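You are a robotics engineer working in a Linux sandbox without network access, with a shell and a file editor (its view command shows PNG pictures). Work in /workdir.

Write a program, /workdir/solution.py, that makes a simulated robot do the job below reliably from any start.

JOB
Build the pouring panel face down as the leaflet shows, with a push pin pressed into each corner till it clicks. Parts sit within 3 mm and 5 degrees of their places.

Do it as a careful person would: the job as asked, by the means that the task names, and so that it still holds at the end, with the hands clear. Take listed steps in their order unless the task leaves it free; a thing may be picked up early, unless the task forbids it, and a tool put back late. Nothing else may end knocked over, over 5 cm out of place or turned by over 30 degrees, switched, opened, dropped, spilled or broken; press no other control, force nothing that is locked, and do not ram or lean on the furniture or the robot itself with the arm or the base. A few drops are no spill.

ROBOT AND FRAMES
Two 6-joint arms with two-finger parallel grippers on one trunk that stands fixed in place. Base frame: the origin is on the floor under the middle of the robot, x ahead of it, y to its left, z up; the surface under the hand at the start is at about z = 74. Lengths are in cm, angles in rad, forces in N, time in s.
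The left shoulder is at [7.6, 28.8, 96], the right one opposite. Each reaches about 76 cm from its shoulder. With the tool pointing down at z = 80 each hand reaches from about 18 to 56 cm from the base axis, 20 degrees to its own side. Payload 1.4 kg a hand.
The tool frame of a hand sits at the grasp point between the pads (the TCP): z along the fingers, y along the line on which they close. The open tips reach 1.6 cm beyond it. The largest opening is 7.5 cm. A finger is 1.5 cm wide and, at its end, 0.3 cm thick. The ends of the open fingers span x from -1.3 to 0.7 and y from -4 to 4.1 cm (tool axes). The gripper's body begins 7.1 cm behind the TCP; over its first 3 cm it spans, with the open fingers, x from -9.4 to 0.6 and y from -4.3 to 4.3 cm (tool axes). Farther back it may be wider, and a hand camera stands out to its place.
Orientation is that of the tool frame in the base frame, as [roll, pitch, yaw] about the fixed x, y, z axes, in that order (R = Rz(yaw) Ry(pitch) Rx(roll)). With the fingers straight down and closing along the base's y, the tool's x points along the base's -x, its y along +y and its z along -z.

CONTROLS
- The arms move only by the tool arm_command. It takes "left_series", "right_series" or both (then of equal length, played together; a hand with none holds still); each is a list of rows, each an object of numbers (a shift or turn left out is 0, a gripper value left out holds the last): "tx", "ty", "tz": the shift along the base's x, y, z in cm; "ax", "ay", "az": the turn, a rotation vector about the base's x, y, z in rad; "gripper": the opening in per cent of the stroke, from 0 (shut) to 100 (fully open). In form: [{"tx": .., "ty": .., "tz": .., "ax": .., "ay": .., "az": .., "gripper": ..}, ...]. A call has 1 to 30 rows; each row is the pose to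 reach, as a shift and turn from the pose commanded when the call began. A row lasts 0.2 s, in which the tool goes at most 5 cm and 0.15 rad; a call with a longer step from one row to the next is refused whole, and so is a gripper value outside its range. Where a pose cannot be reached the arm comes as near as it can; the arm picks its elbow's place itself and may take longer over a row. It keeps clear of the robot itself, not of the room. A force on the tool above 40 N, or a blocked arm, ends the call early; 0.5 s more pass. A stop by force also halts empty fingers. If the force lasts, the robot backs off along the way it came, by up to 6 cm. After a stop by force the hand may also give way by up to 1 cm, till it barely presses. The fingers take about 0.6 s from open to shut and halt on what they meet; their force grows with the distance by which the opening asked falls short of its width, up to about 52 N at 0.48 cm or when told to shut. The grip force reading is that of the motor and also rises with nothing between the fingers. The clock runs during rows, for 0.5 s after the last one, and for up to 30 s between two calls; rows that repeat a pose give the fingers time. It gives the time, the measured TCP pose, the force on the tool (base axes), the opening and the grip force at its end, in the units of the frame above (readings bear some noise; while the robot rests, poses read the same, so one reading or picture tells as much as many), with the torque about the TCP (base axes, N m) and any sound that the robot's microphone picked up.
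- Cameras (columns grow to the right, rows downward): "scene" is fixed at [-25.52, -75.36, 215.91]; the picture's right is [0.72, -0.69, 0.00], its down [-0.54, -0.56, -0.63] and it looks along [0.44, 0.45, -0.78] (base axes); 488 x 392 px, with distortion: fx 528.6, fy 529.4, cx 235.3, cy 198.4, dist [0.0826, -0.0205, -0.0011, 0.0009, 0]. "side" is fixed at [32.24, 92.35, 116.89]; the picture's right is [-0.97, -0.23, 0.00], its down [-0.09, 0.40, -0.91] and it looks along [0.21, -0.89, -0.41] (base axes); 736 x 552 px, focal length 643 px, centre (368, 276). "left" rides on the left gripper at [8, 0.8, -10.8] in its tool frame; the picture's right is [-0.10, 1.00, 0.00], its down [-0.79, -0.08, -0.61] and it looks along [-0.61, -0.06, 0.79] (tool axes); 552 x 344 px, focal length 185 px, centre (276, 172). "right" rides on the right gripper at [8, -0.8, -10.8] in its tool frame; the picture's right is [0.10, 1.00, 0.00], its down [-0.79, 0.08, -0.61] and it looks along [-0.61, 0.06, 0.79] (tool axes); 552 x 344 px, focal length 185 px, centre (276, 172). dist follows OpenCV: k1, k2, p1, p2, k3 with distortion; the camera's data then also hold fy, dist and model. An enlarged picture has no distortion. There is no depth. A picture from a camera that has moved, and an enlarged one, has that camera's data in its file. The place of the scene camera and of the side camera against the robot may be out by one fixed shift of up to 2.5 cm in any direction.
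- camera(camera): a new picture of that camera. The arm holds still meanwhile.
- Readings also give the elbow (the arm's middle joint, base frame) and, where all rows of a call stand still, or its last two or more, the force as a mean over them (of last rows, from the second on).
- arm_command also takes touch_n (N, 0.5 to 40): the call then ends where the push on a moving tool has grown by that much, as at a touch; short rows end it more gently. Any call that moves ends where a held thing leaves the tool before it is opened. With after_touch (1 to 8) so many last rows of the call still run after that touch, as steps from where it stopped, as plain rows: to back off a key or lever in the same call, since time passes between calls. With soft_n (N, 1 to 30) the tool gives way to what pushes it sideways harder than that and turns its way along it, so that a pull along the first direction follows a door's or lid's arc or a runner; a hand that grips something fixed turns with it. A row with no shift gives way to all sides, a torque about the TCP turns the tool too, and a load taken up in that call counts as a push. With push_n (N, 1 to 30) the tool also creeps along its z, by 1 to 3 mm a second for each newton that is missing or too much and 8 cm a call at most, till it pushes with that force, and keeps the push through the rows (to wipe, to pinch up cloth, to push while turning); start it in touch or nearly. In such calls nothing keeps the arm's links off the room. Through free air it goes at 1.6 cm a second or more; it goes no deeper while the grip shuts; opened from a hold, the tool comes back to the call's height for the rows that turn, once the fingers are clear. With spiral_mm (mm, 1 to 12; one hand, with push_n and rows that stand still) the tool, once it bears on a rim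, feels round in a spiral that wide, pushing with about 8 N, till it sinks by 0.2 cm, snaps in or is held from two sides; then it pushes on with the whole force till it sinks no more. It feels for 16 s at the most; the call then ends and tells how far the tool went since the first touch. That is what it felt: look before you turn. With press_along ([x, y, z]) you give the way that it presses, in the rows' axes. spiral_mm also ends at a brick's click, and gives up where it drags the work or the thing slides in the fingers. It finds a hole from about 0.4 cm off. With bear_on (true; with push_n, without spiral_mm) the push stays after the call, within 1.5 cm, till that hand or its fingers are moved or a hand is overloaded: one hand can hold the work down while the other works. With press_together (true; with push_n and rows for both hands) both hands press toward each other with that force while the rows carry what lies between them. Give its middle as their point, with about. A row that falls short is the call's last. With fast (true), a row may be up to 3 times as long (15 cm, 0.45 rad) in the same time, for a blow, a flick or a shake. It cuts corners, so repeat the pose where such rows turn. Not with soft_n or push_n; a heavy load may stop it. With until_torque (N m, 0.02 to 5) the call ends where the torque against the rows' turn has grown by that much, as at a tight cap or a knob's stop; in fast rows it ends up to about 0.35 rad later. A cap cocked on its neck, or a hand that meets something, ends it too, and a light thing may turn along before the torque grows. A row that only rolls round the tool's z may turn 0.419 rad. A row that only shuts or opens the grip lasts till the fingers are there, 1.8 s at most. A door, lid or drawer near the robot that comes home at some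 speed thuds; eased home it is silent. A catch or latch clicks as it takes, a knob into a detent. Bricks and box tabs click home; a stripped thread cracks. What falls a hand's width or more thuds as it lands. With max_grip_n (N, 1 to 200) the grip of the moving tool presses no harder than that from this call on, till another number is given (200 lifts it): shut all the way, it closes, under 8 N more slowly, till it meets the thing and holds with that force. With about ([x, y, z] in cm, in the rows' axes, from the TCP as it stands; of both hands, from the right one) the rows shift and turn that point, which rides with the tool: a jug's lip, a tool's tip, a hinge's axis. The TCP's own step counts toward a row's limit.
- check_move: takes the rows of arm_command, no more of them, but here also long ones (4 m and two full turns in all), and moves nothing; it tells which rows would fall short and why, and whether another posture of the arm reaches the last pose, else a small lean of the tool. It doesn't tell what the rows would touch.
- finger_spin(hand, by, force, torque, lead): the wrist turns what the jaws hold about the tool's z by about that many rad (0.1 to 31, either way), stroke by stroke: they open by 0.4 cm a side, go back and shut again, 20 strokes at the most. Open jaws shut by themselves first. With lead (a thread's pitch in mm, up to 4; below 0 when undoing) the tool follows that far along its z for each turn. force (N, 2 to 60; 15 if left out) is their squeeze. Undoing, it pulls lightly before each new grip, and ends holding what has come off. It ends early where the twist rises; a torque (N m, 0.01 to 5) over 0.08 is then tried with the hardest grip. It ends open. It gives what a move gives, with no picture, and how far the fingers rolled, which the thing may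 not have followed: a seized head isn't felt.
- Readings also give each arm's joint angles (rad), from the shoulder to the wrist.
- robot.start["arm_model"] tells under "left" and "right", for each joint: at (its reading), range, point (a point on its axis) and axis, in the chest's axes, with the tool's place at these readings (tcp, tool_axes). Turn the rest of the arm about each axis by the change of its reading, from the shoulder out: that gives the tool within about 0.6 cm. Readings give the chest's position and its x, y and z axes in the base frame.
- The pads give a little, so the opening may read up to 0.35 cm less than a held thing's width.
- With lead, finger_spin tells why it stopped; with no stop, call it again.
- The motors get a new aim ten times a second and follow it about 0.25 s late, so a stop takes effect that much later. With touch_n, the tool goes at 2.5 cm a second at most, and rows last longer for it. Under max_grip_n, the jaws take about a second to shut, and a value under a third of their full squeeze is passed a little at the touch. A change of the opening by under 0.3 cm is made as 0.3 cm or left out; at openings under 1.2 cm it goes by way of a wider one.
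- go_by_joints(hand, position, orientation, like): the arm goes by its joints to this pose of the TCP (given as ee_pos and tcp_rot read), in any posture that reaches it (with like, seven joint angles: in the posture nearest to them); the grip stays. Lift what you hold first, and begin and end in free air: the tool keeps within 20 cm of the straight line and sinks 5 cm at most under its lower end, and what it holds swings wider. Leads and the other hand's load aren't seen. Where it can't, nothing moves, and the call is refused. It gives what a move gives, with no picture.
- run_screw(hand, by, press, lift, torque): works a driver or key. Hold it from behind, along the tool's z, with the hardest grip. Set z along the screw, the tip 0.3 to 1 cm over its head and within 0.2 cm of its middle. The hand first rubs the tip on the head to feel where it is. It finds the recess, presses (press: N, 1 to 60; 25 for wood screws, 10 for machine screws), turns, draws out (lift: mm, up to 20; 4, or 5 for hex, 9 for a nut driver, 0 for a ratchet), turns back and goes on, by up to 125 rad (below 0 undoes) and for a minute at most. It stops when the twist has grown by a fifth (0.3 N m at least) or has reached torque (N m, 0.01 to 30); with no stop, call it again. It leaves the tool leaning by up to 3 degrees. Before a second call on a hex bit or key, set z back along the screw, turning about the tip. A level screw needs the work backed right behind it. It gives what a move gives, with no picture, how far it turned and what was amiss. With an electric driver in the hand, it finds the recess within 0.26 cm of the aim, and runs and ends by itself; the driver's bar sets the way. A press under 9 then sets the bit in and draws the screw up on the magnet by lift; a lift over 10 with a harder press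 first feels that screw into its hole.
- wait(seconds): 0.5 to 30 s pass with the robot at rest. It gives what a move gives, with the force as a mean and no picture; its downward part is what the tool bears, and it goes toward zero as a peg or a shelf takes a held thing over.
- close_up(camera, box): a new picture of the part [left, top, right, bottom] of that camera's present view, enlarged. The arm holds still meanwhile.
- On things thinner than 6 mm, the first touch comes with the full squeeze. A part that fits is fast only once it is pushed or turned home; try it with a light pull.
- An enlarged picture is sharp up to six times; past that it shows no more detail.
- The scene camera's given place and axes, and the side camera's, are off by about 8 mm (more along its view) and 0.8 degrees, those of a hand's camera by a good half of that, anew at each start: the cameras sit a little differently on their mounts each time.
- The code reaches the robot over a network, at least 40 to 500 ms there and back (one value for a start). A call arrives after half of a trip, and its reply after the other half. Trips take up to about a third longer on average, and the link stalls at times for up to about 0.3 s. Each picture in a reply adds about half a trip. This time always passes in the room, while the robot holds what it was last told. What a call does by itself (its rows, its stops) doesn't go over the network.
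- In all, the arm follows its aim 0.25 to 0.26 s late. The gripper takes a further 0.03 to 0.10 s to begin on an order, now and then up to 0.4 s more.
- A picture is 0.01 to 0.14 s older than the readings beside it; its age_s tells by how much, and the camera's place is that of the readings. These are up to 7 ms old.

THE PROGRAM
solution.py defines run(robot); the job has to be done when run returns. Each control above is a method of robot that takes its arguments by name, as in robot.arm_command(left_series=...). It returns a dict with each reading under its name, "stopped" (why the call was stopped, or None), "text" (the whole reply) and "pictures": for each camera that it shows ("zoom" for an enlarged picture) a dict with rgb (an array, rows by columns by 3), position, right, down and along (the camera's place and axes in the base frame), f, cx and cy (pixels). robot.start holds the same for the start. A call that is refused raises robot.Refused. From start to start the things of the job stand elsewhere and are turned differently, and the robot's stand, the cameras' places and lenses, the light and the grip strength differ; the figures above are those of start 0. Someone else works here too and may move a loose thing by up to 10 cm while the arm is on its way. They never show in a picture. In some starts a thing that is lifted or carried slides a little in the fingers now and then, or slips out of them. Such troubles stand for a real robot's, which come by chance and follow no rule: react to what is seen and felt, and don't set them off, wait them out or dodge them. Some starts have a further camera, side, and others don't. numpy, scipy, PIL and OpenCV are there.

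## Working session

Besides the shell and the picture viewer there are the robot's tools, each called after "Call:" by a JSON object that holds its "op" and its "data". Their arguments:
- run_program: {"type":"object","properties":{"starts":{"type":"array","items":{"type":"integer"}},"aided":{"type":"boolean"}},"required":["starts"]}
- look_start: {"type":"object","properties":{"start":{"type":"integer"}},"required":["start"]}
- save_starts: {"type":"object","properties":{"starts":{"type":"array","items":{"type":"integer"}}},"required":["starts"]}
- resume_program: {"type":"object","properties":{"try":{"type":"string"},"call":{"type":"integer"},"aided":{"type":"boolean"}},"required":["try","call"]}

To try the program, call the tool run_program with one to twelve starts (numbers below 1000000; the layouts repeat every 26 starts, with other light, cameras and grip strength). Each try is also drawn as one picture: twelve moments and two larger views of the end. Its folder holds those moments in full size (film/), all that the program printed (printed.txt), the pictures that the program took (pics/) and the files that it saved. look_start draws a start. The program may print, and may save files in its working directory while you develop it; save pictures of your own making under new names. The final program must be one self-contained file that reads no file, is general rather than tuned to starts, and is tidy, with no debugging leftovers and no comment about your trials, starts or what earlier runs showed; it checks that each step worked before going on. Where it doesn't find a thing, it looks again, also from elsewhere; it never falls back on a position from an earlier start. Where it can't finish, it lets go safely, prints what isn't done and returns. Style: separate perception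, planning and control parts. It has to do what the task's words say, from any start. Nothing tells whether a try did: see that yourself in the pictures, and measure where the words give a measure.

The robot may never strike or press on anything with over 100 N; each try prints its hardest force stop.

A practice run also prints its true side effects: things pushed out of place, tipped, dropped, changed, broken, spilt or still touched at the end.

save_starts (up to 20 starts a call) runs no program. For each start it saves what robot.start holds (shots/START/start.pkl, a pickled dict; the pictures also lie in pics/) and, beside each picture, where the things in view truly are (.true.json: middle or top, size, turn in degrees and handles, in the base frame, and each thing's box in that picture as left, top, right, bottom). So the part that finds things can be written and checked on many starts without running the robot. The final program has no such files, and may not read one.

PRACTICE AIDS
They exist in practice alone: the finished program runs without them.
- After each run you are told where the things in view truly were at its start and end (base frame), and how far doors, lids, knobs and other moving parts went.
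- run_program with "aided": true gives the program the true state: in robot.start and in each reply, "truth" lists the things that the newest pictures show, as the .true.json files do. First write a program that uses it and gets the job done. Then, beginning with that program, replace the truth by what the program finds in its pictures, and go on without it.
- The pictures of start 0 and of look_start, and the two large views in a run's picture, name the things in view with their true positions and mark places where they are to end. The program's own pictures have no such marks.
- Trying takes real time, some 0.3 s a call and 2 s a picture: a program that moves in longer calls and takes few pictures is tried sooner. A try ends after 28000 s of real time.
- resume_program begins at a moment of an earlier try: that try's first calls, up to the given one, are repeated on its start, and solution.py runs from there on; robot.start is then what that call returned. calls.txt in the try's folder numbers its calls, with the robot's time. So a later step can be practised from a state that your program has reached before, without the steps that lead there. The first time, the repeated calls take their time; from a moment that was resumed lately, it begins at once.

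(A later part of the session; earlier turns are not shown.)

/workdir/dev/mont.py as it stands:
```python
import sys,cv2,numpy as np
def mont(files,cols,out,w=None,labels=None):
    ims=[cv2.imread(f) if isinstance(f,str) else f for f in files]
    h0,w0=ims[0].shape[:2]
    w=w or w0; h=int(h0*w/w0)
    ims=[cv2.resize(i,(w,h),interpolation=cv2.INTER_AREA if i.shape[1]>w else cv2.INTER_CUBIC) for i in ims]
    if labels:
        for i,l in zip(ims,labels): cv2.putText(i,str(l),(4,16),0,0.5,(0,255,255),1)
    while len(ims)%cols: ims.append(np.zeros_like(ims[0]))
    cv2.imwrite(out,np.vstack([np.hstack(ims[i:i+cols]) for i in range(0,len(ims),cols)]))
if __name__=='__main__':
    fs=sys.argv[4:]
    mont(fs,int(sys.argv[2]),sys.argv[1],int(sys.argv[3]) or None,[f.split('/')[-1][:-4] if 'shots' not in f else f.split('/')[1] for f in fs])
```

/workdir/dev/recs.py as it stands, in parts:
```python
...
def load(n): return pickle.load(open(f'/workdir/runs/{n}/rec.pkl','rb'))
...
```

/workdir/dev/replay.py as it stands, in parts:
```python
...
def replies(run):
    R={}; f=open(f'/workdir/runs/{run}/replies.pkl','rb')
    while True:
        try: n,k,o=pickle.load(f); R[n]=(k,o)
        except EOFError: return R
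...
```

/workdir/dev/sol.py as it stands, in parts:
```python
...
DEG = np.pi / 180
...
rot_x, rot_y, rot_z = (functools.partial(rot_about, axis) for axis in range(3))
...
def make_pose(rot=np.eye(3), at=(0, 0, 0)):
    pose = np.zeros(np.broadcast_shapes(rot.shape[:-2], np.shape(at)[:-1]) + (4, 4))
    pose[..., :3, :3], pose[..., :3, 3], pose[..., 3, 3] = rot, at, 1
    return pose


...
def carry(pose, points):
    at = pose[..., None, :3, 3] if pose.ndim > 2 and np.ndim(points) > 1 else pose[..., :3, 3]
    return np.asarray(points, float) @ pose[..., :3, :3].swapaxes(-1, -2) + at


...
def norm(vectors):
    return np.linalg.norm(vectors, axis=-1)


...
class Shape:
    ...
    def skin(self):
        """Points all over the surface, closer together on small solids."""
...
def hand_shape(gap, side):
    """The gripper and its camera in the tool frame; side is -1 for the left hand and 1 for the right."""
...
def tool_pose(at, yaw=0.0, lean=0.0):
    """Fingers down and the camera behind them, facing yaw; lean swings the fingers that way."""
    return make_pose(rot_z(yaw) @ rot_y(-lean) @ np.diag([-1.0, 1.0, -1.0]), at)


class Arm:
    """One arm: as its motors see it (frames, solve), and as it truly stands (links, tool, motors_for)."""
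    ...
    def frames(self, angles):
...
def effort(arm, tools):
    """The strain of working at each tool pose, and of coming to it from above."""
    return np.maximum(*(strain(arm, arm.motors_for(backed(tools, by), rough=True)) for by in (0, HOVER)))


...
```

```bash
cd /workdir; tail -36 src/h_survey.py; cat dev/exp_job.py dev/build.py dev/ed.py; cat tmp/body.py tmp/body2.py; cat dev/stats.py dev/lg.sh; python3 dev/layouts.py
```

```text
        for turn in range(self.LOOKS):
            if all(len(scene.parts(shape)) >= count for shape, count in counts.items() if shape in PARTS or turn < 10):
                return True
            merits = {hand: sights[hand] @ need * (1 if hand in robot.out else 0.6) for hand in robot.hands}
            hand = max(merits, key=lambda hand: merits[hand].max())
            index = robot.visit(hand, merits[hand])
            total = need.sum()
            need *= 1 - 0.9 * sights[hand][index]
            sights[hand][np.abs(robot.lookouts[hand].q - hand.q).max(1) < 0.25] = 0
            for suspect in scan(hand, scene, [*PARTS, RACK]):
                need += 0.03 * total * around(suspect.middle, 2.5)
            DEBUG('log', f'look {turn} {hand.name} {hand.pose[:3, 3].round()} ' + ' '.join(str(len(scene.parts(s))) for s in [*PARTS, RACK]))
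        return False

    def begin(self):
        """Till things are found, the hands keep above them all, and before the place where the leaflet may be."""
        scene, (first, second) = self.scene, self.robot.hands
        ceiling = Body(block_of('unknown things', 10, 100, -80, 90, 70, TABLE_Z + 5.5))
        scene.guards.append(ceiling)
        panel = scene.panel = self.find_panel(first)
        wall = Body(block_of('unknown leaflet', 16, 60, -30, 30, -2, 30), make_pose(at=panel.pose[:3, 3]))
        scene.guards.append(wall)
        mat = Body(MAT_SHAPE, raised(panel.pose, TABLE_Z - PANEL_Z))
        scene.things += [panel, mat]
        mat.ride_on(panel)
        self.calibrate(first, anchored=False)
        self.overview(second, panel.middle)
        self.calibrate(second, anchored=True)
        mat.ride_on(None)
        leaflet = self.find_leaflet()
        if leaflet:
            scene.things.append(leaflet)
            scene.guards.remove(wall)
        self.search(PARTS | {RACK: 1})
        scene.guards.remove(ceiling)
        scene.extent = np.vstack([thing.corners()[:, :2] for thing in scene.things])
"""the job with logs, pictures and checkpoints"""
from xp import *
import traceback,zlib,io,os
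SHAPES={s.name:s for s in (PANEL,MAT_SHAPE,LONG_BAR,SHORT_BAR,BLOCK,PIN,RACK,LEAFLET,STAND)}
GR=[g for s in PARTS for g in GRASPS[s]]
class Proxy:
    def __init__(s,r): s.r=r; s.start=r.start; s.n=0; s.Refused=r.Refused; s.clock=0
    def __getattr__(s,k):
        def f(**a):
            s.n+=1; out=getattr(s.r,k)(**a); s.clock=out.get('clock',s.clock)
            pickle.dump((s.n,k,{**out,'pictures':{n:{**p,'rgb':None} for n,p in out.get('pictures',{}).items()}}),open('replies.pkl','ab'))
            if out.get('heard') or out.get('stopped'): log(f"   ! {out.get('heard')} | {out.get('stopped')}")
            return out
        return f
class P(pickle.Pickler):
    def persistent_id(s,o):
        if isinstance(o,Proxy): return 'robot'
        if isinstance(o,Shape) and SHAPES.get(o.name) is o: return o.name
        if isinstance(o,Grasp) and o in GR: return GR.index(o)
def load_state(path,robot=None):
    class U(pickle.Unpickler):
        def persistent_load(s,k): return robot if k=='robot' else SHAPES[k] if isinstance(k,str) else GR[min(k,len(GR)-1)]
    return U(io.BytesIO(zlib.decompress(open(path,'rb').read()))).load()
R=None; N=[0]; TR=[]
def log(t):
    open('log.txt','a').write(f'{R.n:4d} {t}\n'.replace('\n ',' '))
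    if t.startswith('TROUBLE'): TR.append(f'{R.n}:{t[8:40]}')
def pic(view,fitted,things,label):
    os.makedirs('v',exist_ok=True); show(view,fitted,things,f'{R.n} {label}'); N[0]+=1; cv2.imwrite(f'v/{R.n:04d}_{N[0]:03d}.jpg',IMS.pop(),[1,92])
def dbg(tag,*a):
    if tag=='log': log(a[0])
    elif tag=='view': pic(*a)
    elif tag=='sight': pic(*a[:3],f'sight {a[3]:.2f}')
    elif tag=='match': pic(*a[:3],' '.join(f'{n[:2]}{s:.2f}' for n,s in a[3]))
    elif tag=='step':
        os.makedirs('st',exist_ok=True); b=io.BytesIO(); P(b).dump(a[0]); open(f'st/{R.n}.pkl','wb').write(zlib.compress(b.getvalue(),1))
        if len(TR)>=MAXTR: raise KeyboardInterrupt
sol.DEBUG=dbg; MAXTR=int(open('/workdir/dev/maxtr.txt').read())
def run(robot):
    global R
    R=Proxy(robot); t0=time.time(); job=None
    try:
        if robot.start['clock']>0:
            path=open('/workdir/dev/resume.txt').read().strip(); job=load_state(path,R); R.n=int(os.path.basename(path)[:-4])
        else: pickle.dump(robot.start,open('start.pkl','wb')); job=Job(R); job.survey.begin()
        job.build(); job.robot.park()
    except KeyboardInterrupt: pass
    except Exception: log(traceback.format_exc()); print(traceback.format_exc()[-300:])
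    print('LEFT',job and job.scene.panel and [job.left_to_do(s) for s in PARTS],'real',round(time.time()-t0),'troubles',TR)
import glob,sys,re
src=''.join(open(f).read() for f in sorted(glob.glob('/workdir/src/*.py')))
open('/workdir/dev/sol.py','w').write(src+'\n\ndef DEBUG(*args):\n    pass\n')
if len(sys.argv)>1:
    if sys.argv[1]=='final': open('/workdir/solution.py','w').write(re.sub(r'(?m)^ *DEBUG\(.*\n','',src))
    else: open('/workdir/solution.py','w').write(f'import os; os.environ["OMP_NUM_THREADS"]=os.environ["OPENBLAS_NUM_THREADS"]="1"\nimport sys; sys.path.insert(0,"/workdir/dev")\nfrom {sys.argv[1]} import run\n')
def sub(f,a,b):
    f='/workdir/src/'+f if '/' not in f else f; s=open(f).read(); assert s.count(a)==1,(f,s.count(a),a); open(f,'w').write(s.replace(a,b))
def between(f,a,b,new):
    f='/workdir/src/'+f if '/' not in f else f; s=open(f).read(); assert s.count(a)==1,(f,s.count(a),a); i=s.index(a); j=len(s) if b is None else s.index(b,i); open(f,'w').write(s[:i]+new+s[j:])
import sys; sys.path.insert(0,'/workdir/dev')
from xp import *
import re
st=pickle.load(open('/workdir/shots/4/start.pkl','rb')); A={n:Arm(n,st) for n in('left','right')}
D=pickle.load(open('/workdir/tmp/body.pkl','rb')); free=[]; hit=[]
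for n,qs,t in D:
    m=re.search(r'short: row (\d+)',t)
    if not m: free+=[(n,q) for q in qs[::-3]]
    elif 'body' in t:
        k=int(m.group(1))-1; hit.append((n,qs[k])); free+=[(n,q) for q in qs[max(0,k-9):k-1:2]]
hit+=[('right',np.array(q)) for q in ([1.09,.28,2.29,-.09,2.4,.76],[1.18,.8,1.69,1.14,1.96,-.67],[1.24,.69,1.78,-.41,1.85,.34])]
def pts(S):
    out=[]
    for n,q in S:
        F=A[n].frames(q); p=np.array([F[2][:3,3],F[3][:3,3],F[4][:3,3],carry(F[-1],[-4.4,0,-9]),carry(F[-1],[9,0,-12]),F[-1][:3,3]]); p[:,1]*=A[n].side; out.append(p)
    return np.array(out)
if __name__=='__main__':
    Pf,Ph=pts(free),pts(hit)
    im=np.full((640,1400,3),255,np.uint8)
    for c,(k,name) in enumerate(((1,'j4'),(2,'wrist'),(3,'body'),(4,'camera'))):
        for r in (0,1):
            f=(lambda p:(int(c*350+10+(p[1]+65)*3.2),int(310-(p[0]-5)*8.5))) if r==0 else (lambda p:(int(c*350+10+(p[0]-5)*9),int(630-(p[2]-74)*7)))
            for P,col,rad in((Pf,(0,170,0),1),(Ph,(0,0,255),2),(Ph[-3:],(255,0,0),4)):
                for p in P[:,k]:
                    if p[0]<40 and p[2]<117: cv2.circle(im,f(p),rad,col,-1)
            for v in ((10,15,20,25,30) if r==0 else ()): cv2.putText(im,str(v),f((v,-67,0)),0,.35,0)
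            for v in ((-40,-20,0,20) if r==0 else ()): cv2.putText(im,str(v),f((5,v,0)),0,.35,0)
            for v in ((80,90,100,110) if r else ()): cv2.putText(im,str(v),f((4,0,v)),0,.35,0)
            for v in ((10,15,20,25,30) if r else ()): cv2.putText(im,str(v),f((v,0,74)),0,.35,0)
        cv2.putText(im,name,(c*350+150,14),0,.5,0)
    cv2.imwrite('/workdir/tmp/p.png',im)
from body import *
L=[(6,p) for p in itertools.product((-9,-4.4,0,4.5,9),(-4,0,4),(-16.6,-12,-8,-4,0))]+[(3,(0,0,0)),(3,(0,0,3.7)),(2,(-6,0,18)),(2,(-6,0,12))]
def P(S):
    out=[]
    for n in ('right','left'):
        Q=np.array([q for m,q in S if m==n]); F=A[n].frames(Q); p=np.stack([carry(F[k],np.array(x)*(1,A[n].side,1)) for k,x in L],1); p[...,1]*=A[n].side; out.append(p)
    return np.vstack(out)
Pf,Ph=P(free),P(hit)
def box(p,lo,hi): return norm(np.maximum(np.maximum(np.array(lo)-p,p-hi),0))
O={}
for x,z in itertools.product((12,14),(80,83)): O['plate',x,z]=lambda p,x=x,z=z:box(p,(-20,-45,70),(x,45,z))
for x in (0,7.6):
  for z in (85,90,96,102,130):
    for y in (0,-28.8,28.8): O['axis',x,y,z]=lambda p,x=x,y=y,z=z:box(p,(x,y,70),(x,y,z))
    for w in (15,29): O['wall',x,w,z]=lambda p,x=x,w=w,z=z:box(p,(x,-w,70),(x,w,z))
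left=np.ones(len(Ph),bool); D={k:(f(Pf).min(0),f(Ph)) for k,f in O.items()}
for it in range(9):
    n,k,i=max((((d[left,i]<t[i]+.3).sum(),k,i) for k,(t,d) in D.items() for i in range(len(L))),key=lambda a:a[0])
    t,d=D[k]; print(n,k,L[i],t[i].round(1),'min hit',d[:,i].min().round(1)); left&=d[:,i]>=t[i]+.3
print(left.sum(),len(left))
"""stats.py run-prefix : one line per run: steps with attempts"""
import sys,glob,re
for f in sorted(glob.glob(f'/workdir/runs/{sys.argv[1]}*/log.txt')):
    out=[]
    for l in open(f):
        w=l.split()
        if len(w)<2 or not w[0].isdigit(): continue
        k=w[1]
        if k in('mount','lay'): out.append(f" {w[0]}{'m' if k=='mount' else 'y'}{ {'long':'L','short':'S','corner':'B','push':'P'}[w[2]]}{w[4][0]}")
        elif k=='press': out.append(f' {w[0]}pr')
        elif k in('fetch','pull'): out.append(f' {w[0]}{k}')
        elif k=='entry': out.append('.')
        elif k=='push' and out and not out[-1].startswith('>'): out.append('>'+w[2])
        elif k=='push': out[-1]='>'+w[2]
        elif k=='grip' and out and out[-1].startswith('>'): out.append('')
        elif k=='TROUBLE': out.append(f' !{w[0]}')
    print(f.split('/')[-2],''.join(out))
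#!/bin/bash
# lg.sh run from to : compact log
awk -v a=$2 -v b=$3 '$1>=a && $1<=b' /workdir/runs/$1/log.txt | sed -E 's/-?0\.( |\]|,)/0\1/g; s/-?0\.0(,|\])/0\1/g; s/ +/ /g; s/\[ /[/g; s/ \]/]/g; s/0\.([0-9])/.\1/g; s/,//g' | cut -c1-${4:-200}
0 ch[0.0, 0.0] P:(47,7;-90) L:(48,26;-2) (31,22;-84) S:(47,-16;-10) (42,-23;173) B:(40,49) (48,36) (40,-34) (64,-7) p:(80,-24) (50,-37) (62,-37) (50,-29) 
1 ch[-0.0, 0.0] P:(47,2;-90) L:(48,22;-1) (52,28;4) S:(47,-17;0) (46,-41;173) B:(33,48) (43,38) (37,-29) (46,-23) p:(65,-10) (32,-20) (55,-27) (66,-35) 
2 ch[-0.0, -0.0] P:(47,7;-90) L:(51,27;4) (44,33;3) S:(44,-15;0) (48,-32;64) B:(62,41) (44,55) (34,-29) (66,-42) p:(71,-16) (64,-2) (72,-22) (58,-38) 
3 ch[0.0, -0.0] P:(47,17;-90) L:(47,38;0) (43,47;6) S:(48,-8;24) (30,3;98) B:(34,61) (31,31) (70,-4) (59,-30) p:(66,20) (68,-21) (51,-21) (40,-25) 
4 ch[-0.0, 0.0] P:(42,12;-90) L:(40,33;-1) (48,40;-168) S:(40,-9;-4) (41,-15;1) B:(56,50) (29,57) (42,-29) (53,-34) p:(38,-7) (54,-23) (57,-2) (70,-23) 
5 ch[0.0, 0.0] P:(42,17;-90) L:(57,44;-84) (34,60;76) S:(29,-17;-90) (34,-2;2) B:(44,62) (37,40) (36,-18) (45,-12) p:(51,-12) (61,19) (45,-28) (63,1) 
6 ch[0.0, 0.0] P:(37,17;-90) L:(32,60;78) (45,38;-23) S:(33,-30;147) (41,-10;61) B:(57,59) (22,38) (29,-6) (47,-28) p:(56,4) (56,16) (60,-14) (55,-22) 
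7 ch[0.0, -0.0] P:(37,12;-90) L:(41,32;-177) (38,43;-11) S:(33,-10;1) (34,-15;-1) B:(30,54) (40,55) (38,-31) (24,-21) p:(40,-4) (57,2) (52,12) (56,-18) 
8 ch[0.0, 0.0] P:(42,12;-90) L:(50,34;-2) (24,45;-86) S:(60,9;-95) (42,-17;-1) B:(41,43) (62,45) (50,-10) (29,-34) p:(25,-3) (63,-22) (45,-35) (26,-8) 
9 ch[-0.0, 0.0] P:(47,7;-90) L:(58,28;14) (33,40;-95) S:(45,-12;-1) (46,-22;5) B:(57,42) (44,40) (43,-31) (34,-41) p:(31,-13) (77,-21) (67,-2) (69,-26) 
10 ch[0.0, 0.0] P:(47,12;-90) L:(48,32;2) (47,37;2) S:(44,-6;8) (71,-19;122) B:(41,44) (53,44) (35,-23) (56,-37) p:(58,-10) (64,14) (51,-12) (62,5) 
11 ch[0.0, 0.0] P:(37,12;-90) L:(44,32;-2) (33,39;-11) S:(34,-9;170) (26,-24;-128) B:(30,51) (47,48) (65,-20) (44,-22) p:(54,12) (46,-36) (59,-10) (55,-28) 
12 ch[0.0, 0.0] P:(47,17;-90) L:(59,52;3) (46,44;-4) S:(42,-2;19) (56,-34;-150) B:(47,36) (46,66) (51,-12) (49,-22) p:(68,2) (66,-8) (32,-18) (78,-17) 
13 ch[0.0, -0.0] P:(47,17;-90) L:(49,36;177) (65,56;-78) S:(46,-3;5) (40,-10;0) B:(54,48) (42,50) (36,-24) (67,12) p:(46,-28) (65,24) (74,-7) (62,-28) 
14 ch[0.0, 0.0] P:(47,7;-90) L:(50,28;-1) (51,34;7) S:(45,-14;-2) (43,-19;-5) B:(34,44) (48,48) (41,-29) (77,-14) p:(73,-26) (54,-42) (52,-26) (65,-10) 
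15 ch[-0.0, -0.0] P:(42,7;-90) L:(49,30;-24) (37,41;2) S:(27,-13;99) (63,-33;70) B:(38,56) (60,16) (28,-29) (38,-16) p:(61,0) (41,-26) (50,-26) (58,-11) 
16 ch[-0.0, 0.0] P:(42,7;-90) L:(42,26;-179) (63,17;-92) S:(37,-13;-11) (40,-25;2) B:(44,35) (34,48) (52,-39) (40,-33) p:(53,-26) (66,-30) (56,-46) (55,-10) 
17 ch[0.0, -0.0] P:(52,2;-90) L:(46,22;168) (59,30;6) S:(44,-17;-3) (51,-28;-14) B:(43,48) (56,37) (75,-43) (55,-42) p:(67,-5) (36,-23) (43,-38) (79,-30) 
18 ch[-0.0, 0.0] P:(42,12;-90) L:(61,19;-97) (53,46;-130) S:(41,-9;-1) (40,-33;177) B:(38,40) (39,60) (37,-23) (47,-17) p:(26,-10) (61,2) (56,-33) (34,-16) 
19 ch[-0.0, 0.0] P:(52,17;-90) L:(59,36;10) (56,45;-4) S:(50,-5;-7) (37,-22;93) B:(66,55) (44,65) (44,-14) (73,3) p:(76,-10) (47,-22) (52,-30) (57,-16) 
20 ch[0.0, -0.0] P: L:(48,28;-9) (58,37;175) S:(47,-14;1) (51,-19;5) B:(54,52) (44,48) (39,-26) (77,-25) p:(56,-28) (67,13) (59,-42) (42,-38) 
21 ch[-0.0, 0.0] P:(47,7;-90) L:(42,28;-2) (53,45;91) S:(31,-8;89) (47,-16;154) B:(38,36) (62,34) (34,-29) (55,-38) p:(68,-20) (68,-28) (43,-33) (46,-26) 
22 ch[0.0, -0.0] P:(52,7;-90) L:(64,30;177) (43,44;-84) S:(46,-12;169) (48,-21;-1) B:(52,55) (56,46) (75,-25) (46,-29) p:(53,-39) (36,-27) (68,-10) (41,-39) 
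23 ch[0.0, 0.0] P:(47,2;-90) L:(43,21;1) (41,50;28) S:(31,-14;91) (50,-32;18) B:(44,33) (65,37) (59,-49) (71,-35) p:(34,-32) (34,-42) (65,-1) (66,-21) 
24 ch[-0.0, 0.0] P:(42,2;-90) L:(52,26;-164) (24,15;-94) S:(42,-19;2) (42,-25;180) B:(33,45) (27,33) (30,-43) (39,-47) p:(28,-20) (62,0) (39,-36) (72,-27) 
25 ch[-0.0, 0.0] P:(47,12;-90) L:(30,28;98) (48,39;163) S:(31,-4;75) (36,-31;-83) B:(69,45) (64,28) (45,-10) (52,-20) p:(65,13) (64,-27) (57,-39) (67,4) 
```

```bash
cd /workdir; export OMP_NUM_THREADS=1 OPENBLAS_NUM_THREADS=1; cat > tmp/body3.py <<'E'
from body import *
def box(p,lo,hi): return norm(np.maximum(np.maximum(np.array(lo)-p,p-hi),0))
def D(S,lo,hi):
    out=[]
    for n,q in S:
        sh=hand_shape(7.5,A[n].side); T=A[n].frames(q)[-1]
        out.append([box(carry(T,sh.skin[::3]),lo,hi).min(), box(A[n].frames(q)[4][:3,3],lo,hi), box(A[n].frames(q)[3][:3,3],lo,hi)])
    return np.array(out)
F=free[::3]
for x,z in ((14,83),(12,83),(15.5,85),(15.5,90)):
    f,h=D(F,(-20,-45,70),(x,45,z)),D(hit,(-20,-45,70),(x,45,z))
    print(x,z,len(f),'free',np.sort(f[:,0])[[0,3,10,30,60,100]].round(1),'hit',np.sort(h[:,0])[::6].round(1),h[-3:].round(1).tolist())
h=D(hit,(-20,-45,70),(14,45,83))
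for (n,q),d in zip(hit,h):
    if d[0]>3.5: 
        Fr=A[n].frames(q); print(n,d.round(1),q.round(2),'tcp',Fr[-1][:3,3].round(),'wrist',Fr[4][:3,3].round(),'cam',carry(Fr[-1],[9,0,-12]).round())
E
cd tmp; python3 body3.py
```

```text
14 83 1273 free [0.  0.5 2.3 3.2 4.  4.6] hit [0.  1.  1.2 1.4 1.6 1.8 1.9 2.1 2.2 2.3 2.5 2.6 2.6 2.8 2.9 3.  3.1 3.3 3.5] [[2.0, 16.7, 21.5], [0.9, 10.9, 17.2], [2.3, 15.9, 18.5]]
12 83 1273 free [0.  2.2 3.1 4.3 5.3 5.9] hit [0.  2.1 2.5 2.9 3.1 3.4 3.5 3.7 3.9 4.  4.2 4.2 4.3 4.4 4.5 4.6 4.7 4.8 5. ] [[3.8, 17.6, 22.1], [2.9, 12.1, 18.2], [4.3, 16.9, 19.1]]
15.5 85 1273 free [0.  0.  0.5 1.3 2.  2.6] hit [0.  0.  0.  0.  0.  0.1 0.2 0.3 0.4 0.5 0.5 0.6 0.7 0.7 0.8 0.9 0.9 1.  1.3] [[0.2, 14.2, 19.3], [0.0, 8.4, 14.8], [0.7, 13.5, 16.2]]
15.5 90 1273 free [0.  0.  0.  0.  0.  0.3] hit [0.  0.  0.  0.  0.  0.  0.  0.  0.  0.  0.  0.  0.  0.1 0.2 0.4 0.4 0.7 0.8] [[0.2, 9.8, 14.4], [0.0, 5.0, 10.4], [0.7, 9.1, 11.3]]
right [ 6.9 19.9 26. ] [ 0.09  0.01  2.53  0.62  1.57 -0.03] tcp [ 22. -29.  82.] wrist [ 27. -28.  98.] cam [ 13. -30.  94.]
right [ 3.6 20.8 27.9] [ 0.42  0.38  2.2   1.23  1.82 -0.28] tcp [ 19. -30.  87.] wrist [ 29. -20.  97.] cam [ 20. -29. 102.]
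left [ 3.5 15.8 23. ] [ 1.11  0.1   2.42  0.5   1.98 -1.68] tcp [28. 11. 85.] wrist [17.  8. 99.] cam [ 30.  13. 100.]
left [ 4.8 22.4 29.1] [ 0.38 -0.12  2.45  0.84  1.57 -0.03] tcp [21. 24. 86.] wrist [ 25.  22. 102.] cam [13. 28. 98.]
```

```bash
cd /workdir; export OMP_NUM_THREADS=1 OPENBLAS_NUM_THREADS=1; cat dev/plansim.py dev/layouts.py | head -80; cat > tmp/reach.py <<'E'
import sys; sys.path.insert(0,'/workdir/dev')
from xp import *
st=pickle.load(open('/workdir/shots/4/start.pkl','rb')); A=Arm('right',st)
print(A.low,A.high)
sk=np.vstack(hand_shape(4.0,1).corners); far=sk[sk[:,2]<-1.25]
for tilt in (0,10,20,30,40,50,60):
    out=[]
    for yaw in range(-180,180,20):
        best=(0,0,0)
        for lean in range(-40,50,5):
            for sg in (1,-1):
                R=(rot_z(yaw*DEG)@rot_x(sg*tilt*DEG))@tool_pose((0,0,0),0,lean*DEG)[:3,:3]
                if ((far-(0.14,0,1.0))@R.T)[:,2].min()+1.1<0.5-(tilt>30)*1.5: continue
                r=np.arange(55,78,0.25); T=make_pose(R,np.c_[7.6+r,0*r-28.8,0*r+75.1])@make_pose(at=(-0.14,0,-1.0))
                ok=np.isfinite(effort(A,T))
                if ok.any(): best=max(best,(r[ok].max(),lean,sg))
        out.append(f'{best[0]:.1f}/{best[1]}')
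    print(tilt,' '.join(out))
E
python3 tmp/reach.py
```

```text
"""planner dry run on the true layouts"""
from xp import *
import layouts
class F: start=pickle.load(open('/workdir/shots/0/start.pkl','rb'))
def scene_of(s,rng):
    sc=Scene(); T=layouts.things(s); P=[t for t in T if t['name']=='birch panel']; px,py=P[0]['centre'][:2] if P else (52,7)
    sc.panel=Body(PANEL,flat_pose(px,py,PANEL_Z)); sc.things+=[sc.panel,Body(MAT_SHAPE,flat_pose(px,py,74)),Body(LEAFLET,flat_pose(px+25.5,py+3,74)),Body(RACK,flat_pose(px+14.5,py-31,74,np.pi/2))]
    for t in T:
        x,y,_=t['centre']; a=t['yaw']*DEG; S={'long bar':LONG_BAR,'short bar':SHORT_BAR,'corner block':BLOCK,'blue push pin':PIN}.get(t['name'])
        if S: sc.things.append(Body(S,level_pose(S,x,y,74,rng.uniform(0,7) if S is PIN else a+np.pi*(S is BLOCK))))
    rack=sc.things[3]
    if min(rack.clearance(carry(b.pose,b.shape.skin),1) for b in sc.things[4:])<0: sc.things.remove(rack)
    sc.extent=np.vstack([b.corners()[:,:2] for b in sc.things]); return sc
if __name__=='__main__':
  for s in map(int,sys.argv[1:]):
    sc=scene_of(s,np.random.default_rng(s)); H=[Hand(F,n) for n in('right','left')]; P=Planner(sc,H); out=''; t0=time.time()
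    for shape in PARTS:
        out+=' | '
        for it in range(14):
            seats=free_seats(sc,shape)
            if not seats: break
            m=P.next_move(sc.loose(shape),seats)
            if m is None:
                if shape is LONG_BAR and sc.panel.pose[0,3]>50 and len(seats)==1: sc.panel.pose=shifted(sc.panel.pose,[-3.5,0,0]); out+='PULL '; continue
                p=max(sc.loose(shape),key=lambda p:p.middle[0]); a=min(H,key=lambda h:norm(p.middle-h.arm.root)); d=(a.arm.root-p.middle)*[1,1,0]; out+=f'DRAG{norm(d):.0f} '; p.pose=shifted(p.pose,6*unit(d)); continue
            m.part.pose=m.put; out+=f"{m.hand.name[0]}{m.cost:.1f}{'r' if m.seat is None else ''}{'B' if m.grasp.cost==1 else ''} "
            if m.seat is not None:
                m.part.ride_on(sc.panel)
                if shape is PIN and P.press_pose(m.part,m.hand)[0] is None: out+='NOPRESS '
    print(s,out,round(time.time()-t0),'s',flush=True)
import json,glob,pickle,itertools,numpy as np
def things(s):
    T={}
    for f in glob.glob(f'/workdir/shots/{s}/pics/*.true.json'):
        for t in json.load(open(f))['things']:
            T[(t['name'],tuple(t['centre']))]=t
    return list(T.values())
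if __name__=='__main__':
  for s in range(26):
    d=pickle.load(open(f'/workdir/shots/{s}/start.pkl','rb'))
    out=f"{s} ch{np.round(d['chest position'][:2],0).tolist()} "
    for n,ab in (('birch panel','P'),('long bar','L'),('short bar','S'),('corner block','B'),('blue push pin','p')):
        out+=ab+':'+' '.join(f"({t['centre'][0]:.0f},{t['centre'][1]:.0f}"+(f";{t['yaw']:.0f}" if ab in 'PLS' else '')+")" for t in things(s) if t['name']==n)+' '
    print(out)
[-2.58 -1.54  0.03 -1.54  0.03 -2.06] [3.02 2.06 3.05 1.54 3.11 2.06]
0 0.0/0 0.0/0 0.0/0 59.0/-35 0.0/0 0.0/0 57.5/45 62.0/45 65.0/45 65.8/45 65.0/45 62.5/45 58.0/45 0.0/0 0.0/0 58.2/-35 0.0/0 0.0/0
10 0.0/0 0.0/0 0.0/0 62.0/-30 56.8/-5 56.8/35 61.8/45 65.0/45 66.5/45 66.0/45 66.5/45 65.2/45 62.0/45 57.2/35 56.5/0 61.2/-30 0.0/0 0.0/0
20 0.0/0 0.0/0 0.0/0 64.8/-25 61.0/-5 61.0/35 65.0/45 67.5/45 67.8/45 65.8/45 67.8/45 67.5/45 65.5/45 61.2/40 60.8/0 64.2/-25 0.0/0 0.0/0
30 0.0/0 0.0/0 0.0/0 67.5/-20 64.8/0 65.0/30 68.0/45 69.5/45 68.8/45 65.5/45 68.5/45 69.5/45 68.2/45 65.2/35 64.8/0 67.2/-20 0.0/0 0.0/0
40 0.0/0 0.0/0 0.0/0 70.2/-25 68.2/5 68.5/30 70.5/45 71.2/45 69.5/45 65.0/45 69.2/45 71.2/45 70.8/45 68.8/30 68.2/5 70.0/-20 0.0/0 0.0/0
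50 0.0/0 0.0/0 0.0/0 72.2/-20 71.2/0 71.2/30 72.5/45 72.5/45 70.0/45 64.5/45 69.8/45 72.2/45 72.8/45 71.5/25 71.0/10 72.0/-15 0.0/0 0.0/0
60 0.0/0 0.0/0 0.0/0 73.5/-10 73.2/5 73.2/30 73.8/45 73.2/45 70.2/45 64.0/45 69.8/45 73.0/45 74.0/45 73.2/30 73.2/5 73.5/-10 0.0/0 0.0/0
```

```bash
cd /workdir; export OMP_NUM_THREADS=1 OPENBLAS_NUM_THREADS=1; cp -r src tmp/src_v3; cat > tmp/oor.py <<'E'
import glob,pickle,re,collections
for f in sorted(glob.glob('/workdir/runs/03[01]*/replies.pkl')):
    fh=open(f,'rb'); hits=[]
    while True:
        try: n,k,o=pickle.load(fh)
        except EOFError: break
        if 'out of reach' in o.get('text',''): hits.append(n); last=o
    print(f,hits)
print(last['text'][:700]); print(last.keys())
E
python3 tmp/oor.py; cat dev/xp.py | head -60
```

```text
/workdir/runs/030_start4/replies.pkl []
/workdir/runs/031_start18/replies.pkl [554, 615, 618, 621, 622, 623, 624, 625, 626, 627, 628, 629, 630, 631, 632, 633, 634, 635, 636, 637, 638, 639, 640, 641, 642, 643, 644, 645, 646, 654, 656, 659, 663, 664, 665, 666, 667, 668, 669, 670, 671, 672, 673, 674, 675, 676, 680, 683, 684, 685, 686, 687, 688, 689, 690, 691, 692, 693, 694, 695, 696, 697, 698, 699, 700, 701, 702, 703, 704, 705, 706, 707, 708, 709, 711, 713, 714, 715, 716, 717, 718, 719, 720, 721, 722, 723, 724, 725, 726, 727, 728, 729, 730, 731, 732, 733, 734, 735, 736, 737, 738]
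/workdir/runs/031_start4/replies.pkl []
/workdir/runs/031_start7/replies.pkl [832, 833, 834, 835, 837, 838, 839, 840, 841, 842, 843, 844, 845, 846, 847, 848, 849, 850, 851, 852, 853, 854, 855, 856, 862, 866, 867, 886, 887, 888, 889, 890, 891, 892, 893, 894, 896, 900, 902, 904, 905, 906, 909, 910, 913, 956, 958, 963, 966, 967, 969, 1111, 1115, 1116, 1117, 1118, 1119, 1120]
/workdir/runs/031_start8/replies.pkl [817, 818, 819, 820, 822, 823, 824, 825, 826, 827, 828, 829, 830, 831, 832, 833, 834, 835, 836, 837, 838, 839, 840, 841, 1339, 1340]
clock: 2049.2
left_ee_pos: [23.96, 52.12, 100.03]
left_tcp_rot: [3.138, 0.002, -2.244]
left_force: [-0.4, 0.3, -0.4]
left_ft_torque: [0.03, -0.02, -0.01]
left_finger_gap: 3.97
left_finger_force: 0.0
left_joint angles: [-0.888, 0.218, 0.0, 1.499, 1.421, 1.574, 0.009]
left_elbow: [10.92, 36.0, 121.79]
right_ee_pos: [31.6, 21.04, 82.0]
right_tcp_rot: [3.102, 0.949, -2.815]
right_force: [2.4, 2.7, -2.9]
right_ft_torque: [0.07, -0.03, 0.0]
right_finger_gap: 1.85
right_finger_force: 60.0
right_joint angles: [1.253, 0.878, 0.0, 1.433, 0.099, 2.248, 0.639]
right_elbow: [12.99, -8.78, 112.81]
right hand out of reach, approached as far as the arm can: row 1 (row 1: the arm would meet the robot's body;
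dict_keys(['stopped', 'text', 'clock', 'left_ee_pos', 'left_tcp_rot', 'left_force', 'left_ft_torque', 'left_finger_gap', 'left_finger_force', 'left_joint angles', 'left_elbow', 'right_ee_pos', 'right_tcp_rot', 'right_force', 'right_ft_torque', 'right_finger_gap', 'right_finger_force', 'right_joint angles', 'right_elbow', 'right hand out of reach, approached as far as the arm can', "right joints allow a turn about the tool's z of", 'chest position', 'chest axes', 'pictures'])
"""helpers for experiments"""
import sys; sys.path.insert(0,'/workdir/dev')
from sol import *
import sol,pickle,viz,time
from mont import mont
np.set_printoptions(suppress=True,linewidth=200,precision=2)
IMS=[]
def show(view,fitted,scene,label=''):
    im=viz.draw(view,fitted,scene); im=cv2.resize(im,(552,344)); cv2.putText(im,str(label),(4,16),0,.5,(0,255,255),1); IMS.append(im)
def save(name="m.png",cols=3): IMS and mont(list(IMS),cols,name,1400//cols)
def hands(robot,start):
    A=pickle.load(open('/workdir/tmp/arms.pkl','rb')); H={}
    base=pickle.load(open(f'/workdir/shots/{start}/start.pkl','rb')); now=robot.start; robot.start=base
    for n in ('left','right'):
        H[n]=h=Hand(robot,n); h.arm.errors=A[start,n].errors; h.note(now); h.aim=h.goal=h.q
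    return H
def park(h): h.follow([h.arm.solve(tool_pose([22,-52*h.arm.side,100],-.9*h.arm.side))])
def go(h,M,**k): h.follow([h.arm.motors_for(M)],**k)
def side(robot,pt,w=4,cam='side',label=''):
    p=robot.start['pictures'][cam] if cam in robot.start.get('pictures',{}) else robot.camera(camera=cam)['pictures'][cam]
    v=View(p,Camera(picture_pose(p))); u,d=v.project(np.array(pt,float)); s=max(w*v.focal/d,v.size[0]/24)
    b=np.r_[np.clip(u-[s,s*.623],0,v.size-1),np.clip(u+[s,s*.623],0,v.size-1)]
    z=robot.close_up(camera=cam,box=[int(x) for x in b])['pictures']['zoom']; im=cv2.resize(z['rgb'][...,::-1].copy(),(552,344)); cv2.putText(im,str(label),(4,16),0,.5,(0,255,255),1); IMS.append(im)
def rep(h,tag=''):
    r=h.reply; extra=[l for l in r['text'].split('\n') if not l.startswith(('left_','right_','clock','chest')) and 'allow a turn' not in l]
    print(tag,'pos',h.pose[:3,3],'gap',h.gap,'grip',r[h.name+'_finger_force'],'F',r[h.name+'_force'],'lag',(h.aim-h.q)*1000,extra)
KP=np.array([80,80,75,10,10,10.])
def jac(h): return step_between(h.arm.frames(h.q)[-1],h.arm.frames(h.q+1e-4*np.eye(6))[-1])/1e-4
def lag_for(h,F,at=None):
    r=(np.zeros(3) if at is None else h.pose[:3,:3]@at)/100; F=np.array(F,float)
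    return jac(h)@np.r_[F/100,np.cross(r,F)]/KP
def sync(h,M):
    q=h.arm.motors_for(M); P=h.arm.frames(q)[-1]
    h.note(h.robot.go_by_joints(hand=h.name,position=list(map(float,P[:3,3])),orientation=list(map(float,Rotation.from_matrix(P[:3,:3]).as_euler('xyz'))),like=list(map(float,np.insert(q,2,0))))); h.aim=h.goal=q
def ok(h,M):
    assert np.isfinite(strain(h.arm,M)),h.arm.motors_for(M); return M
def inhand(h,pin,scene,cov,label,draw=True):
    v=h.look(pin.corners(),margin=1.5); f=Fit([v],[pin],scene,{pin:cov},reach=30,guesses=100)
    if draw: show(v,[pin],scene,label)
    g=inverse(h.pose)@pin.pose; print(label,'support',np.array(f.support()),'head in tool',carry(g,[0,0,2.85]),'angle',round(np.degrees(np.arctan2(g[0,2],-g[2,2])),1),'root',pin.pose[:3,3],'axis',pin.pose[:3,2]); return g
```

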